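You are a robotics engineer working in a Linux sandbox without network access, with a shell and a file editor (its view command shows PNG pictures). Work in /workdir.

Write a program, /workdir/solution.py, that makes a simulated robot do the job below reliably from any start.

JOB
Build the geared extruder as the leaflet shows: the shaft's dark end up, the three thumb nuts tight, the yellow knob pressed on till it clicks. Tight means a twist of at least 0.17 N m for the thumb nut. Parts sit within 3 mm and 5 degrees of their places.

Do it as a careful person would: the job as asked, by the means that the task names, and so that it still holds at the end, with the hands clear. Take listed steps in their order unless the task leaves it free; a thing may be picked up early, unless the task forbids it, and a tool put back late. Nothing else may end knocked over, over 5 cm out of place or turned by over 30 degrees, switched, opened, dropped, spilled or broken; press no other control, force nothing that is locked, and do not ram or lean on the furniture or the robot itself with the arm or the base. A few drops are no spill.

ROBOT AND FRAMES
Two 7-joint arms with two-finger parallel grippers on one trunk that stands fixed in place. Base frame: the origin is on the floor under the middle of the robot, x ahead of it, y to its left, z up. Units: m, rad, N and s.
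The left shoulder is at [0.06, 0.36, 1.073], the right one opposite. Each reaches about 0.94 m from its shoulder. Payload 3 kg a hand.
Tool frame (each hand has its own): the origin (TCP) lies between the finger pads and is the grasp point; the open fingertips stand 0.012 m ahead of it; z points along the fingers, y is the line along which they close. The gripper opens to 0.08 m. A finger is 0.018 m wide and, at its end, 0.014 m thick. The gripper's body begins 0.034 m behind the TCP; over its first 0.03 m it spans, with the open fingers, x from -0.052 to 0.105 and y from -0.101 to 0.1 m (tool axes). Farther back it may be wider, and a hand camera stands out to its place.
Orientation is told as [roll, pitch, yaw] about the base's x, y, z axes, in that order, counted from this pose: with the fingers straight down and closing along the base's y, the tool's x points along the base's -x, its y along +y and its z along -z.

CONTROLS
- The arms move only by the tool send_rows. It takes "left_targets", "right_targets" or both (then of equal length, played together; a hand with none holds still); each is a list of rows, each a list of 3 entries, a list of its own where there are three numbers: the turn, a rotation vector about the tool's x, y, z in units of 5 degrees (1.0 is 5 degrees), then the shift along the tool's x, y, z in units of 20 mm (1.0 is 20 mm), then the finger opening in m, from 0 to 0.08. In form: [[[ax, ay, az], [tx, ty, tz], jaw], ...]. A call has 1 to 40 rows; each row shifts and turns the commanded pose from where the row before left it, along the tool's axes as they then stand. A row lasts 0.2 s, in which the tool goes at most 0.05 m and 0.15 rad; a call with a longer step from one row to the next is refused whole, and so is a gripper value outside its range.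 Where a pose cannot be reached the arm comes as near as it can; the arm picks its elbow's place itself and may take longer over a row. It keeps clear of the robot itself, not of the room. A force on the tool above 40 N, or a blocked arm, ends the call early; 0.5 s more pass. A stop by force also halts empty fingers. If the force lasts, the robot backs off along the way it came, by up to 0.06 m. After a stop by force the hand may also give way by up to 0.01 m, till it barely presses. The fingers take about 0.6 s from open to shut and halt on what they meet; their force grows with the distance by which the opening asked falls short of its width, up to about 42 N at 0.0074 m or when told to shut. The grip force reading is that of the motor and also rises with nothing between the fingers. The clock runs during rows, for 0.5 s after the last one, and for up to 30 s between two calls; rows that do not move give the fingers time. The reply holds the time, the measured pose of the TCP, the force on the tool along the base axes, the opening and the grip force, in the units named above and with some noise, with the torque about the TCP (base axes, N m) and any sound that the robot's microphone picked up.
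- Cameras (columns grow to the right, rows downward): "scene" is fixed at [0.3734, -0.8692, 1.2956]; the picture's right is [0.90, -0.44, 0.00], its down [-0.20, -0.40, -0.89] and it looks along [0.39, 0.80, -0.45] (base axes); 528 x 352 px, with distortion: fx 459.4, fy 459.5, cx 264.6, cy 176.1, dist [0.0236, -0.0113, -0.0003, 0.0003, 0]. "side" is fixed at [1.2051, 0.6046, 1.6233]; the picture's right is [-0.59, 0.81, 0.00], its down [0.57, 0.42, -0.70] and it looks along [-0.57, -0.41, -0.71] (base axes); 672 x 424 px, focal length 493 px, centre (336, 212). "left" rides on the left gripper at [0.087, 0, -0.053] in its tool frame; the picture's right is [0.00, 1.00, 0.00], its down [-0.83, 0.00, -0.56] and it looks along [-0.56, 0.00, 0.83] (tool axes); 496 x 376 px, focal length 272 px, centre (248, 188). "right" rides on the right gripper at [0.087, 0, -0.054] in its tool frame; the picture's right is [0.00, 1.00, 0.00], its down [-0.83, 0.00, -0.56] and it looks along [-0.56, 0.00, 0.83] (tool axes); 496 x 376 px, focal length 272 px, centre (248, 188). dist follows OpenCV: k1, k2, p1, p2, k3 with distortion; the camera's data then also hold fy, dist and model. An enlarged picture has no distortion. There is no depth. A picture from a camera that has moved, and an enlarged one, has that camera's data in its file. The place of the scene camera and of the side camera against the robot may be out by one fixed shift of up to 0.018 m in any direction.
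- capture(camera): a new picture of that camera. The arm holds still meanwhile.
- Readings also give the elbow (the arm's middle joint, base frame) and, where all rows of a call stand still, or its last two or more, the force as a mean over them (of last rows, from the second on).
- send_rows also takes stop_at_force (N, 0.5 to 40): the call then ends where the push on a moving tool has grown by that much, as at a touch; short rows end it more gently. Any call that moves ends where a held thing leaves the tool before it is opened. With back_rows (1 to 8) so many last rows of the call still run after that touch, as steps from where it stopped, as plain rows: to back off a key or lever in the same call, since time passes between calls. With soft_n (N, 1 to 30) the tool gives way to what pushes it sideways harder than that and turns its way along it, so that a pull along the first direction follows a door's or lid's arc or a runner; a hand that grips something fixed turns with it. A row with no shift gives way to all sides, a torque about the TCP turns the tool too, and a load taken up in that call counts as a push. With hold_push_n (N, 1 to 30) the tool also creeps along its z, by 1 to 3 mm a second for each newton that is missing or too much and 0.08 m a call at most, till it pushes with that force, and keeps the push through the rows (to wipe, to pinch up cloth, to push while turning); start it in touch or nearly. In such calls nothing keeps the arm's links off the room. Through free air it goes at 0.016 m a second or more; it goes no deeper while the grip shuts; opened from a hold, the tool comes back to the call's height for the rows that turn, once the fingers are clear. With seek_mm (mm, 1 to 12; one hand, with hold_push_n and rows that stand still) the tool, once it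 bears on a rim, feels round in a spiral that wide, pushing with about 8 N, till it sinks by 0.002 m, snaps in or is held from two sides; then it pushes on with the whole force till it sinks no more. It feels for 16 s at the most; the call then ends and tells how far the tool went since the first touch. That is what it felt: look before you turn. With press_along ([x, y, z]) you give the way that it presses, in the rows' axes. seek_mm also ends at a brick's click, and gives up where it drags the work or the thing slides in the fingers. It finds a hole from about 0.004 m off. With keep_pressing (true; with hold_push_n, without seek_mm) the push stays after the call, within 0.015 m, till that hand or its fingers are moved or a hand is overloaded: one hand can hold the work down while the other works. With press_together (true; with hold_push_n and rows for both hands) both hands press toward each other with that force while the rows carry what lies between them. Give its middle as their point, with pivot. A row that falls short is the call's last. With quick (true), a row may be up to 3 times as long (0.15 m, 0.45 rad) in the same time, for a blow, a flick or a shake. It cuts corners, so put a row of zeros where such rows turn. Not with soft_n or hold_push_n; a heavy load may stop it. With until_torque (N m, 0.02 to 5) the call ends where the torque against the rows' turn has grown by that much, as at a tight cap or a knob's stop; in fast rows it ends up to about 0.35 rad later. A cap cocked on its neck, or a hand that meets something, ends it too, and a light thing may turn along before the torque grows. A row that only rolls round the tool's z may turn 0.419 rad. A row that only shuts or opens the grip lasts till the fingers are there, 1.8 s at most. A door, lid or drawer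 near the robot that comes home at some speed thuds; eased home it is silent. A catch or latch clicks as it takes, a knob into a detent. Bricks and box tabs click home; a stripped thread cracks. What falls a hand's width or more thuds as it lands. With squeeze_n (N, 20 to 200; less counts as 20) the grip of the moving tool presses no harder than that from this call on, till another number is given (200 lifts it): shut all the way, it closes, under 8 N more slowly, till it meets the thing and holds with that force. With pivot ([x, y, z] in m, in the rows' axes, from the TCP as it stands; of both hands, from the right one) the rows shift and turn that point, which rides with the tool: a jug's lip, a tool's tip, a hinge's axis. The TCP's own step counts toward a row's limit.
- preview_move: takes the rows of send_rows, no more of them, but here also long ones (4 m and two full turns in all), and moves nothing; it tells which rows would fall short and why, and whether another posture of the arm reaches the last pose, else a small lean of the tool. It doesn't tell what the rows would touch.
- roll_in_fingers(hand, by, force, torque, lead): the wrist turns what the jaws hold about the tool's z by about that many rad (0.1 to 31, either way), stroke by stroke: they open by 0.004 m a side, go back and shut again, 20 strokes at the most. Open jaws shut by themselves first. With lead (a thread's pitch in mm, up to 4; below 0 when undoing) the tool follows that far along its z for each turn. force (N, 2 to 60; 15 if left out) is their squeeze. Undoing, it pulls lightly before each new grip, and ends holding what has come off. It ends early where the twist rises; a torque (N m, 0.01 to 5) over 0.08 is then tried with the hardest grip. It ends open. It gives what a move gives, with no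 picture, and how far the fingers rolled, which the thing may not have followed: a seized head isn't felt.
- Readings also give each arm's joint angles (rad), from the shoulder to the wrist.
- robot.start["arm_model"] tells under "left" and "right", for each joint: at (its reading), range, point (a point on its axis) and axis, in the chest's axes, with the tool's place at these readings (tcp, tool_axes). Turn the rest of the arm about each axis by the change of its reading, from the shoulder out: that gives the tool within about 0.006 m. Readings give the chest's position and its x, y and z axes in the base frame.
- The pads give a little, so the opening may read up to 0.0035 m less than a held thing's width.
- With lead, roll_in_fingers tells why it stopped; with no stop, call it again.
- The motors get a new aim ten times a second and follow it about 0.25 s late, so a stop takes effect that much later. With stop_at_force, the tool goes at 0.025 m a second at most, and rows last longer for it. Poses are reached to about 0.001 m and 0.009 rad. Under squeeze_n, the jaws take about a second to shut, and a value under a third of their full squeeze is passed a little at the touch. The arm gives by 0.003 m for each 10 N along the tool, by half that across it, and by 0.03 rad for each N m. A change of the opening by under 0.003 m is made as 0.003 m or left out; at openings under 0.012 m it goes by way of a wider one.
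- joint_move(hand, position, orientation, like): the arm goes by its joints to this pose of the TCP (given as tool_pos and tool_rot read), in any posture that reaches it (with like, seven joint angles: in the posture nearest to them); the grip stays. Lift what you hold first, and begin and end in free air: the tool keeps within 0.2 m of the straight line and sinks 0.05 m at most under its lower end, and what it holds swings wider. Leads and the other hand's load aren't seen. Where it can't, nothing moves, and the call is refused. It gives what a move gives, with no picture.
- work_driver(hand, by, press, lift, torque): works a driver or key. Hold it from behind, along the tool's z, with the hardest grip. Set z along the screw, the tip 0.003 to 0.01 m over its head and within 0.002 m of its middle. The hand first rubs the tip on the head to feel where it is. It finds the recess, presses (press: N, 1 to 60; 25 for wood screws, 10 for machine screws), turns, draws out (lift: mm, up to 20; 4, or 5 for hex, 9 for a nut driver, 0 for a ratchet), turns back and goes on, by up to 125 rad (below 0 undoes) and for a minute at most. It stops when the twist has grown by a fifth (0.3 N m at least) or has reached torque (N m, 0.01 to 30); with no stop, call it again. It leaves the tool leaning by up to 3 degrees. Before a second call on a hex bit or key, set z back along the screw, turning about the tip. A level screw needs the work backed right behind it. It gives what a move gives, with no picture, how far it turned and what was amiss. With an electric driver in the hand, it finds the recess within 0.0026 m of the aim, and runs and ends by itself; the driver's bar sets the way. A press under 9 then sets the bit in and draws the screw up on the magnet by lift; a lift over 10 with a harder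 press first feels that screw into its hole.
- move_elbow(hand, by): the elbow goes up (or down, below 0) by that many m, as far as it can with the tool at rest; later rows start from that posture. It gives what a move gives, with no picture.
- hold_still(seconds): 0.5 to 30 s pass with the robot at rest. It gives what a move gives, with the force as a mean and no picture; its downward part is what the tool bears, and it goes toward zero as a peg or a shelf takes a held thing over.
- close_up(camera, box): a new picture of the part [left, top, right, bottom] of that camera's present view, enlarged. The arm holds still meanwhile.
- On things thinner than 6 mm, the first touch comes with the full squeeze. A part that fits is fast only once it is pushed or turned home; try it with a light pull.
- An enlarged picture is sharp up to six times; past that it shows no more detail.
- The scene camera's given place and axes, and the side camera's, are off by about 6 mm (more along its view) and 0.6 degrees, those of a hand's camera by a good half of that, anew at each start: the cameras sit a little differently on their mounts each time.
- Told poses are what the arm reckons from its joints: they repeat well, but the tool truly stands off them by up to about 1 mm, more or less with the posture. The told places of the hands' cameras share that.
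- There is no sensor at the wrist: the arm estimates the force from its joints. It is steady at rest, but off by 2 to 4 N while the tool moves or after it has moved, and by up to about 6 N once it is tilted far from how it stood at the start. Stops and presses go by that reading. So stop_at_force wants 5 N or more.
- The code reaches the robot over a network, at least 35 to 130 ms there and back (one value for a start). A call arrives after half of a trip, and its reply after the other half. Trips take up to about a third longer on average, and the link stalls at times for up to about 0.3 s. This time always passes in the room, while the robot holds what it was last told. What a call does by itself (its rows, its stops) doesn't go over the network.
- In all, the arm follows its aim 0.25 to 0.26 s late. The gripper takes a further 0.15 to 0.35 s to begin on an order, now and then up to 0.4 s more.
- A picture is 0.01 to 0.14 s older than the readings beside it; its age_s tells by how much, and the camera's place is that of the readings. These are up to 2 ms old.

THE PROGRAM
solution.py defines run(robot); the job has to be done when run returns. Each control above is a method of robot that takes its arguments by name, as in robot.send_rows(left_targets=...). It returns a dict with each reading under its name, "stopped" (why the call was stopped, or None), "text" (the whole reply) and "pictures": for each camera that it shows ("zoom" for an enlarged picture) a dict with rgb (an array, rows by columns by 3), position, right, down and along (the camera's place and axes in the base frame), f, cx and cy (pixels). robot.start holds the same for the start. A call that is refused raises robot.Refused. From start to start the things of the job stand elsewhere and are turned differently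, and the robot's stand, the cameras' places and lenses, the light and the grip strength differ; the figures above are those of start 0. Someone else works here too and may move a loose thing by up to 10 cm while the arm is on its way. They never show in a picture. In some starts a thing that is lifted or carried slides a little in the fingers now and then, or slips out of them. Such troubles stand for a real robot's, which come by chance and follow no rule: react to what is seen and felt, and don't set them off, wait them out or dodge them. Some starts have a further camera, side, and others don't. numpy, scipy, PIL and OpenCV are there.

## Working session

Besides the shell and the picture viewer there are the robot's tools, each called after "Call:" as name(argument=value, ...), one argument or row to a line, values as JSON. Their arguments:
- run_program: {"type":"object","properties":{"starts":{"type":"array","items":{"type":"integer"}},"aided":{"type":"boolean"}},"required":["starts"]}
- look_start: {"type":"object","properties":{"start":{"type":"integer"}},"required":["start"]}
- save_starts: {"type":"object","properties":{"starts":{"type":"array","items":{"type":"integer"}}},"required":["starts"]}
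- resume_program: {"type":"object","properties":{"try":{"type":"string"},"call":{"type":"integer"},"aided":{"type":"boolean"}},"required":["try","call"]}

Start 0 reads:
time_s: 0.0
left_tool_pos: [0.2736, 0.5823, 1.0219]
left_tool_rot: [0.002, 0.002, 0.0]
left_force: [0.0, 0.0, 0.0]
left_wrist_torque: [0.0, 0.0, 0.0]
left_width: 0.08
left_grasp_force: 0.1
left_joint angles: [-0.806, -0.728, 0.002, 2.861, -0.002, 1.009, -0.805]
left_elbow: [-0.0433, 0.253, 1.3639]
right_tool_pos: [0.5425, -0.192, 1.0797]
right_tool_rot: [0.0, 0.0, 0.0]
right_force: [0.0, 0.0, 0.0]
right_wrist_torque: [0.0, 0.0, 0.0]
right_width: 0.08
right_grasp_force: 0.1
right_joint angles: [0.234, -0.115, 0.098, 2.18, 0.014, 1.075, 0.325]
right_elbow: [0.102, -0.3419, 1.3961]
chest position: [0.0001, -0.0, 1.073]
chest axes: [[1.0, 0.0, 0.0], [0.0, 1.0, 0.0], [0.0, 0.0, 1.0]]
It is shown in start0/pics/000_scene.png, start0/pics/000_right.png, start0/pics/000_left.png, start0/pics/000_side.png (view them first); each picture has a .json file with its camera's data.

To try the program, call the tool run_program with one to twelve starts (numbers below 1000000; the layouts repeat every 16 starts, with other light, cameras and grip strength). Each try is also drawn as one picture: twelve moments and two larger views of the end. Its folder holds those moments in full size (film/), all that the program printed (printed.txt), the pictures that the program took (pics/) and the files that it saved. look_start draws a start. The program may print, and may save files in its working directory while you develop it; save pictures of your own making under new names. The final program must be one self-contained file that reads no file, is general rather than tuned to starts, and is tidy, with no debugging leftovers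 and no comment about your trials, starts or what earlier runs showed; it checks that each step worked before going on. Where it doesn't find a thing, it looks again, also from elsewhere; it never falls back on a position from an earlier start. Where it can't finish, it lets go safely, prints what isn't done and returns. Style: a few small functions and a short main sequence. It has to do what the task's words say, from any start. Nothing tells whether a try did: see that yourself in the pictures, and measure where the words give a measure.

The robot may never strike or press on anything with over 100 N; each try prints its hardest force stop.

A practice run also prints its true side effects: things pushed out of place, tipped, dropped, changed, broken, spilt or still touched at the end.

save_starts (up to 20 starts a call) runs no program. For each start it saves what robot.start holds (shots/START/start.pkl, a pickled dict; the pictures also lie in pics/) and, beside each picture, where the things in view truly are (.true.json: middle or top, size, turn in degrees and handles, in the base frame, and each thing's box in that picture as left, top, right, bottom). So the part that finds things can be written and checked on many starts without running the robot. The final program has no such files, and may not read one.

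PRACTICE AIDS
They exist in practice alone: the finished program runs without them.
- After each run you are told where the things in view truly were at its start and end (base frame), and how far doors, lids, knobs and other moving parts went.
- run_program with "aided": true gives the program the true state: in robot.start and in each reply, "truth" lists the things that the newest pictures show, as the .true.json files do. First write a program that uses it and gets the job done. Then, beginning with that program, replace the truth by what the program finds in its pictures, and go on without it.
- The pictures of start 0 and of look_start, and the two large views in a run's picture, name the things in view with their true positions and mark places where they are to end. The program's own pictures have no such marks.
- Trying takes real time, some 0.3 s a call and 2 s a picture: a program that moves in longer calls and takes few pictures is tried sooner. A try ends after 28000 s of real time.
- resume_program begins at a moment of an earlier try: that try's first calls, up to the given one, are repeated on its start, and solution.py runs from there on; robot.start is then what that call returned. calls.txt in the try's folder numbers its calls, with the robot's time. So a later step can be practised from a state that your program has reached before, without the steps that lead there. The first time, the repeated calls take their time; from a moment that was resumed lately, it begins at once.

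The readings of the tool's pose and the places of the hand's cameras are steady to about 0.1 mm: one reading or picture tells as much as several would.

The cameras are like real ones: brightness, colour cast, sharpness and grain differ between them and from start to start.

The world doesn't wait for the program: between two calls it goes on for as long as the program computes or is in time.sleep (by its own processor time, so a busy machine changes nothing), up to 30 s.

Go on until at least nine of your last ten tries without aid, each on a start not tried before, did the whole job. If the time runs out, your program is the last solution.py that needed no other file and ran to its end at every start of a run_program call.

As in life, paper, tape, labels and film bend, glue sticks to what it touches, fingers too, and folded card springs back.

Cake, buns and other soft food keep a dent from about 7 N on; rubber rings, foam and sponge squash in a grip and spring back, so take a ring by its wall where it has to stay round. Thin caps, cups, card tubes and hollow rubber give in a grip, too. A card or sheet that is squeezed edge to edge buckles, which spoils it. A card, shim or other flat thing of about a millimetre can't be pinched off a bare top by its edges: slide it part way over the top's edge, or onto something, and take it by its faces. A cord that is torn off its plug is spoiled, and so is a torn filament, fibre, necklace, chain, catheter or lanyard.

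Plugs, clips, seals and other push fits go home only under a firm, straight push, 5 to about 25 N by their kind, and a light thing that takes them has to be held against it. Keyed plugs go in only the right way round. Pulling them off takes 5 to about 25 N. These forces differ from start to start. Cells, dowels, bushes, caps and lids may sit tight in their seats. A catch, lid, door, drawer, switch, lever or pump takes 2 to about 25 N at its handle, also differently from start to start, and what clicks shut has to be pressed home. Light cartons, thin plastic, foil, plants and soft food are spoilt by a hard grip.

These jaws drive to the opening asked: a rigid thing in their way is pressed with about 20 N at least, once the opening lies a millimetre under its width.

```bash
cd /workdir; ls -laR . | head -50; cat start0/pics/*.json
```

```text
.:
total 16
drwxr-xr-x  4 agent agent 4096 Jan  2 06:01 .
drwxr-xr-x 22 root  root  4096 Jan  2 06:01 ..
drwxr-xr-x  2 agent agent 4096 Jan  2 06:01 pics
drwxr-xr-x  3 agent agent 4096 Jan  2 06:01 start0

./pics:
total 8
drwxr-xr-x 2 agent agent 4096 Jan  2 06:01 .
drwxr-xr-x 4 agent agent 4096 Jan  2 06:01 ..

./start0:
total 12
drwxr-xr-x 3 agent agent 4096 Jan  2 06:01 .
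drwxr-xr-x 4 agent agent 4096 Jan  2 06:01 ..
drwxr-xr-x 2 agent agent 4096 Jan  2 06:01 pics

./start0/pics:
total 1236
drwxr-xr-x 2 agent agent   4096 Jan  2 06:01 .
drwxr-xr-x 3 agent agent   4096 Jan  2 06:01 ..
-rw-r--r-- 1 agent agent    195 Jan  1  1970 000_left.json
-rw-r--r-- 1 agent agent 221456 Jan  1  1970 000_left.png
-rw-r--r-- 1 agent agent    194 Jan  1  1970 000_right.json
-rw-r--r-- 1 agent agent 271078 Jan  1  1970 000_right.png
-rw-r--r-- 1 agent agent    278 Jan  1  1970 000_scene.json
-rw-r--r-- 1 agent agent 314296 Jan  1  1970 000_scene.png
-rw-r--r-- 1 agent agent    198 Jan  1  1970 000_side.json
-rw-r--r-- 1 agent agent 422343 Jan  1  1970 000_side.png
{"position": [0.1875, 0.5831, 1.0756], "right": [-0.0019, 1.0, 0.0012], "down": [0.8272, 0.0009, 0.5619], "along": [0.5619, 0.0021, -0.8272], "f": 272.4, "cx": 248.0, "cy": 188.0, "age_s": 0.045}{"position": [0.4551, -0.1929, 1.1326], "right": [-0.0007, 1.0, 0.0001], "down": [0.8265, 0.0005, 0.563], "along": [0.563, 0.0004, -0.8265], "f": 272.4, "cx": 248.0, "cy": 188.0, "age_s": 0.031}{"position": [0.3734, -0.8692, 1.2956], "right": [0.8983, -0.4394, 0.0], "down": [-0.1962, -0.4012, -0.8947], "along": [0.3931, 0.8038, -0.4466], "f": 459.4, "cx": 264.6, "cy": 176.1, "fy": 459.5, "dist": [0.0236, -0.0113, -0.0003, 0.0003, 0], "model": "radial", "age_s": 0.073}{"position": [1.2051, 0.6046, 1.6233], "right": [-0.5903, 0.8072, 0.0], "down": [0.5744, 0.4201, -0.7026], "along": [-0.5671, -0.4147, -0.7116], "f": 493.2, "cx": 336.0, "cy": 212.0, "age_s": 0.068}
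```

View /workdir/start0/pics/000_scene.png

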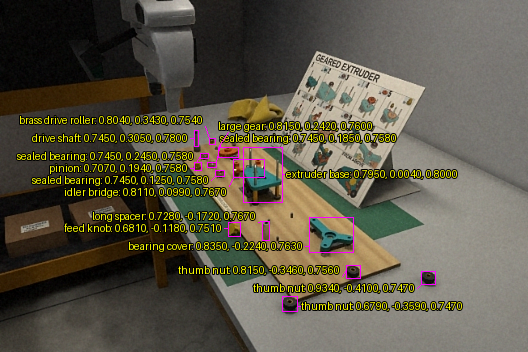

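View /workdir/start0/pics/000_right.png

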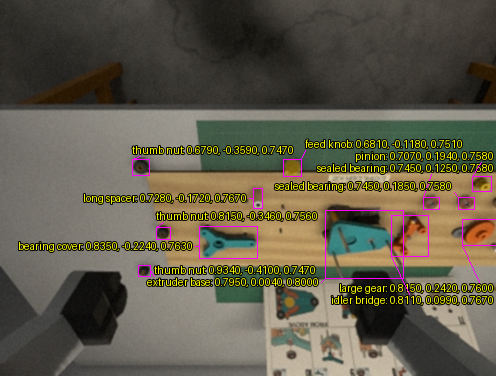

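View /workdir/start0/pics/000_left.png

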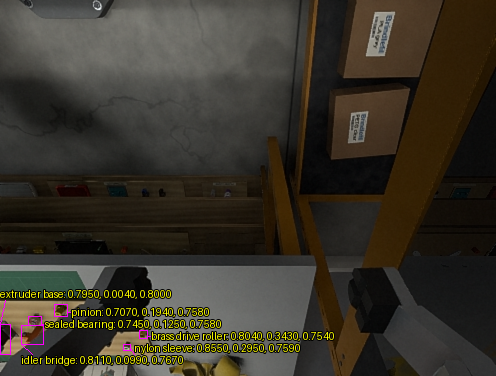

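View /workdir/start0/pics/000_side.png

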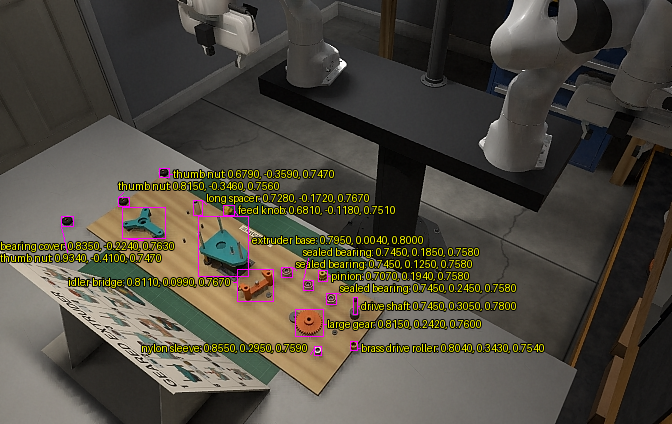

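Call:
save_starts(
  starts=[0,1,2,3,4,5,6,7,8,9,10,11,12,13,14,15],
)

```text
shots/0: start.pkl, pics/000_scene.true.json, pics/000_right.true.json, pics/000_left.true.json, pics/000_side.true.json
shots/1: start.pkl, pics/000_scene.true.json, pics/000_right.true.json, pics/000_left.true.json, pics/000_side.true.json
shots/2: start.pkl, pics/000_scene.true.json, pics/000_right.true.json, pics/000_left.true.json, pics/000_side.true.json
shots/3: start.pkl, pics/000_scene.true.json, pics/000_right.true.json, pics/000_left.true.json, pics/000_side.true.json
shots/4: start.pkl, pics/000_scene.true.json, pics/000_right.true.json, pics/000_left.true.json, pics/000_side.true.json
shots/5: start.pkl, pics/000_scene.true.json, pics/000_right.true.json, pics/000_left.true.json, pics/000_side.true.json
shots/6: start.pkl, pics/000_scene.true.json, pics/000_right.true.json, pics/000_left.true.json, pics/000_side.true.json
shots/7: start.pkl, pics/000_scene.true.json, pics/000_right.true.json, pics/000_left.true.json, pics/000_side.true.json
shots/8: start.pkl, pics/000_scene.true.json, pics/000_right.true.json, pics/000_left.true.json, pics/000_side.true.json
shots/9: start.pkl, pics/000_scene.true.json, pics/000_right.true.json, pics/000_left.true.json, pics/000_side.true.json
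shots/10: start.pkl, pics/000_scene.true.json, pics/000_right.true.json, pics/000_left.true.json, pics/000_side.true.json
shots/11: start.pkl, pics/000_scene.true.json, pics/000_right.true.json, pics/000_left.true.json, pics/000_side.true.json
shots/12: start.pkl, pics/000_scene.true.json, pics/000_right.true.json, pics/000_left.true.json, pics/000_side.true.json
shots/13: start.pkl, pics/000_scene.true.json, pics/000_right.true.json, pics/000_left.true.json, pics/000_side.true.json
shots/14: start.pkl, pics/000_scene.true.json, pics/000_right.true.json, pics/000_left.true.json, pics/000_side.true.json
shots/15: start.pkl, pics/000_scene.true.json, pics/000_right.true.json, pics/000_left.true.json, pics/000_side.true.json
```

```bash
cd /workdir; nproc; free -g; python3 -V; python3 -c "import cv2, scipy, numpy; print(cv2.__version__, scipy.__version__, numpy.__version__)"; pip list 2>/dev/null
```

```text
2
               total        used        free      shared  buff/cache   available
Mem:               3           0           3           0           0           3
Swap:              0           0           0
Python 3.13.15
4.12.0 1.16.1 2.3.5
```

```bash
cd /workdir; ls shots/0 shots/0/pics; cat shots/0/pics/000_side.true.json; echo; python3 -c "
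import pickle
d=pickle.load(open('shots/0/start.pkl','rb'))
for k,v in d.items():
    if k=='pictures':
        for c,p in v.items(): print(c,{a:(b if a!='rgb' else b.shape) for a,b in p.items()})
    else: print(k,':',v)
"
```

```text
shots/0:
pics
start.pkl

shots/0/pics:
000_left.json
000_left.png
000_left.true.json
000_right.json
000_right.png
000_right.true.json
000_scene.json
000_scene.png
000_scene.true.json
000_side.json
000_side.png
000_side.true.json
{"time_s": 0.0, "things": [{"name": "sealed bearing", "centre": [0.745, 0.125, 0.758], "size": [0.022, 0.022, 0.007], "yaw": -90.0, "tilt": 0, "foot_top_z": [0.755, 0.762], "box": [281, 267, 292, 277]}, {"name": "sealed bearing", "centre": [0.745, 0.185, 0.758], "size": [0.022, 0.022, 0.007], "yaw": -90.0, "tilt": 0, "foot_top_z": [0.755, 0.762], "box": [303, 280, 313, 290]}, {"name": "sealed bearing", "centre": [0.745, 0.245, 0.758], "size": [0.022, 0.022, 0.007], "yaw": -90.0, "tilt": 0, "foot_top_z": [0.755, 0.762], "box": [326, 293, 336, 304]}, {"name": "drive shaft", "centre": [0.745, 0.305, 0.78], "size": [0.008, 0.008, 0.062], "yaw": -90.0, "tilt": 0, "foot_top_z": [0.749, 0.811], "box": [353, 297, 357, 314]}, {"name": "large gear", "centre": [0.815, 0.242, 0.76], "size": [0.055, 0.055, 0.016], "yaw": -76.0, "tilt": 7, "foot_top_z": [0.749, 0.772], "box": [295, 309, 323, 336]}, {"name": "pinion", "centre": [0.707, 0.194, 0.758], "size": [0.019, 0.019, 0.018], "yaw": 47.0, "tilt": 0, "foot_top_z": [0.749, 0.767], "box": [318, 270, 327, 281]}, {"name": "brass drive roller", "centre": [0.804, 0.343, 0.754], "size": [0.014, 0.014, 0.011], "yaw": 28.0, "tilt": 0, "foot_top_z": [0.749, 0.76], "box": [350, 341, 357, 350]}, {"name": "nylon sleeve", "centre": [0.855, 0.295, 0.759], "size": [0.014, 0.014, 0.008], "yaw":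 -90.0, "tilt": 0, "foot_top_z": [0.755, 0.763], "box": [314, 346, 321, 355]}, {"name": "idler bridge", "centre": [0.811, 0.099, 0.767], "size": [0.028, 0.08, 0.037], "yaw": 77.0, "tilt": 0, "foot_top_z": [0.749, 0.786], "box": [237, 269, 273, 301]}, {"name": "long spacer", "centre": [0.728, -0.172, 0.767], "size": [0.014, 0.014, 0.037], "yaw": -161.0, "tilt": 0, "foot_top_z": [0.749, 0.786], "box": [193, 200, 202, 215]}, {"name": "bearing cover", "centre": [0.835, -0.224, 0.763], "size": [0.103, 0.074, 0.009], "yaw": -90.0, "tilt": 0, "foot_top_z": [0.759, 0.768], "box": [122, 207, 165, 238]}, {"name": "thumb nut", "centre": [0.679, -0.359, 0.747], "size": [0.024, 0.023, 0.014], "yaw": -39.0, "tilt": 0, "foot_top_z": [0.74, 0.754], "box": [159, 168, 169, 177]}, {"name": "thumb nut", "centre": [0.815, -0.346, 0.756], "size": [0.024, 0.023, 0.014], "yaw": 158.0, "tilt": 0, "foot_top_z": [0.749, 0.763], "box": [118, 197, 129, 206]}, {"name": "thumb nut", "centre": [0.934, -0.41, 0.747], "size": [0.024, 0.023, 0.014], "yaw": -14.0, "tilt": 0, "foot_top_z": [0.74, 0.754], "box": [61, 216, 73, 226]}, {"name": "feed knob", "centre": [0.681, -0.118, 0.751], "size": [0.026, 0.026, 0.017], "yaw": 52.0, "tilt": 59, "foot_top_z": [0.731, 0.771], "box": [223, 205, 234, 215]}, {"name": "extruder base", "centre": [0.795, 0.004, 0.8], "size": [0.106, 0.076, 0.102], "yaw": -90.0, "tilt": 0, "foot_top_z": [0.749, 0.851], "box": [198, 216, 248, 276]}]}
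stopped : None
text : time_s: 0.0
left_tool_pos: [0.2736, 0.5823, 1.0219]
left_tool_rot: [0.002, 0.002, 0.0]
left_force: [0.0, 0.0, 0.0]
left_wrist_torque: [0.0, 0.0, 0.0]
left_width: 0.08
left_grasp_force: 0.1
left_joint angles: [-0.806, -0.728, 0.002, 2.861, -0.002, 1.009, -0.805]
left_elbow: [-0.0433, 0.253, 1.3639]
right_tool_pos: [0.5425, -0.192, 1.0797]
right_tool_rot: [0.0, 0.0, 0.0]
right_force: [0.0, 0.0, 0.0]
right_wrist_torque: [0.0, 0.0, 0.0]
right_width: 0.08
right_grasp_force: 0.1
right_joint angles: [0.234, -0.115, 0.098, 2.18, 0.014, 1.075, 0.325]
right_elbow: [0.102, -0.3419, 1.3961]
chest position: [0.0001, -0.0, 1.073]
chest axes: [[1.0, 0.0, 0.0], [0.0, 1.0, 0.0], [0.0, 0.0, 1.0]]
time_s : 0.0
left_tool_pos : [0.2736, 0.5823, 1.0219]
left_tool_rot : [0.002, 0.002, 0.0]
left_force : [0.0, 0.0, 0.0]
left_wrist_torque : [0.0, 0.0, 0.0]
left_width : 0.08
left_grasp_force : 0.1
left_joint angles : [-0.806, -0.728, 0.002, 2.861, -0.002, 1.009, -0.805]
left_elbow : [-0.0433, 0.253, 1.3639]
right_tool_pos : [0.5425, -0.192, 1.0797]
right_tool_rot : [0.0, 0.0, 0.0]
right_force : [0.0, 0.0, 0.0]
right_wrist_torque : [0.0, 0.0, 0.0]
right_width : 0.08
right_grasp_force : 0.1
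right_joint angles : [0.234, -0.115, 0.098, 2.18, 0.014, 1.075, 0.325]
right_elbow : [0.102, -0.3419, 1.3961]
chest position : [0.0001, -0.0, 1.073]
chest axes : [[1.0, 0.0, 0.0], [0.0, 1.0, 0.0], [0.0, 0.0, 1.0]]
scene {'position': array([ 0.3734, -0.8692,  1.2956]), 'right': array([ 0.8983, -0.4394,  0.    ]), 'down': array([-0.1962, -0.4012, -0.8947]), 'along': array([ 0.3931,  0.8038, -0.4466]), 'f': 459.4, 'cx': 264.6, 'cy': 176.1, 'fy': 459.5, 'dist': array([ 0.0236, -0.0113, -0.0003,  0.0003,  0.    ]), 'model': 'radial', 'age_s': 0.073, 'rgb': (352, 528, 3)}
right {'position': array([ 0.4551, -0.1929,  1.1326]), 'right': array([-7.e-04,  1.e+00,  1.e-04]), 'down': array([8.265e-01, 5.000e-04, 5.630e-01]), 'along': array([ 5.630e-01,  4.000e-04, -8.265e-01]), 'f': 272.4, 'cx': 248.0, 'cy': 188.0, 'age_s': 0.031, 'rgb': (376, 496, 3)}
left {'position': array([0.1875, 0.5831, 1.0756]), 'right': array([-0.0019,  1.    ,  0.0012]), 'down': array([0.8272, 0.0009, 0.5619]), 'along': array([ 0.5619,  0.0021, -0.8272]), 'f': 272.4, 'cx': 248.0, 'cy': 188.0, 'age_s': 0.045, 'rgb': (376, 496, 3)}
side {'position': array([1.2051, 0.6046, 1.6233]), 'right': array([-0.5903,  0.8072,  0.    ]), 'down': array([ 0.5744,  0.4201, -0.7026]), 'along': array([-0.5671, -0.4147, -0.7116]), 'f': 493.2, 'cx': 336.0, 'cy': 212.0, 'age_s': 0.068, 'rgb': (424, 672, 3)}
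arm_model : {'left': {'at': [-0.80617, -0.72815, 0.00122, 2.86042, -0.00105, 1.00897, -0.8039], 'range': [[-2.86234, 2.86234], [-1.72788, 1.72788], [-2.86234, 2.86234], [0.10472, 3.03687], [-2.86234, 2.86234], [-0.57596, 3.12414], [-3.64774, 2.07694]], 'point': [[0.06, 0.36, 0.0], [0.06, 0.36, 0.0], [-0.0856, 0.2082, 0.2359], [-0.0429, 0.2526, 0.2908], [0.2127, 0.5187, 0.1561], [0.2127, 0.5187, 0.1561], [0.2736, 0.5823, 0.0492]], 'axis': [[0.0, 0.0, -1.0], [-0.7217, 0.6922, 0.0], [0.4607, 0.4803, -0.7464], [-0.721, 0.6929, 0.0008], [-0.5862, -0.6106, 0.5324], [-0.7207, 0.6933, 0.0017], [0.0009, -0.0014, 1.0]], 'slides': [False, False, False, False, False, False, False], 'tcp': [0.2735, 0.5824, -0.0508], 'tool_axes': [[-1.0, -0.0008, 0.0009], [-0.0008, 1.0, 0.0014], [-0.0009, 0.0014, -1.0]]}, 'right': {'at': [0.23335, -0.11537, 0.09844, 2.18027, 0.01326, 1.07582, 0.3255], 'range': [[-2.86234, 2.86234], [-1.72788, 1.72788], [-2.86234, 2.86234], [0.10472, 3.03687], [-2.86234, 2.86234], [-0.57596, 3.12414], [-3.64774, 2.07694]], 'point': [[0.06, -0.36, 0.0], [0.06, -0.36, 0.0], [0.0246, -0.3684, 0.3139], [0.1021, -0.3417, 0.3234], [0.4591, -0.2202, 0.2137], [0.4591, -0.2202, 0.2137], [0.5425, -0.1921, 0.1067]], 'axis': [[0.0, 0.0, 1.0], [-0.2313, 0.9729, 0.0], [-0.112, -0.0266, 0.9934], [-0.3252, 0.9456, -0.0113], [0.834, 0.2811, -0.4747], [-0.3192, 0.9477, 0.0004], [0.0002, 0.0005, -1.0]], 'slides': [False, False, False, False, False, False, False], 'tcp': [0.5426, -0.192, 0.0067], 'tool_axes': [[-1.0, 0.0005, -0.0002], [0.0005, 1.0, 0.0005], [0.0002, 0.0005, -1.0]]}}
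```

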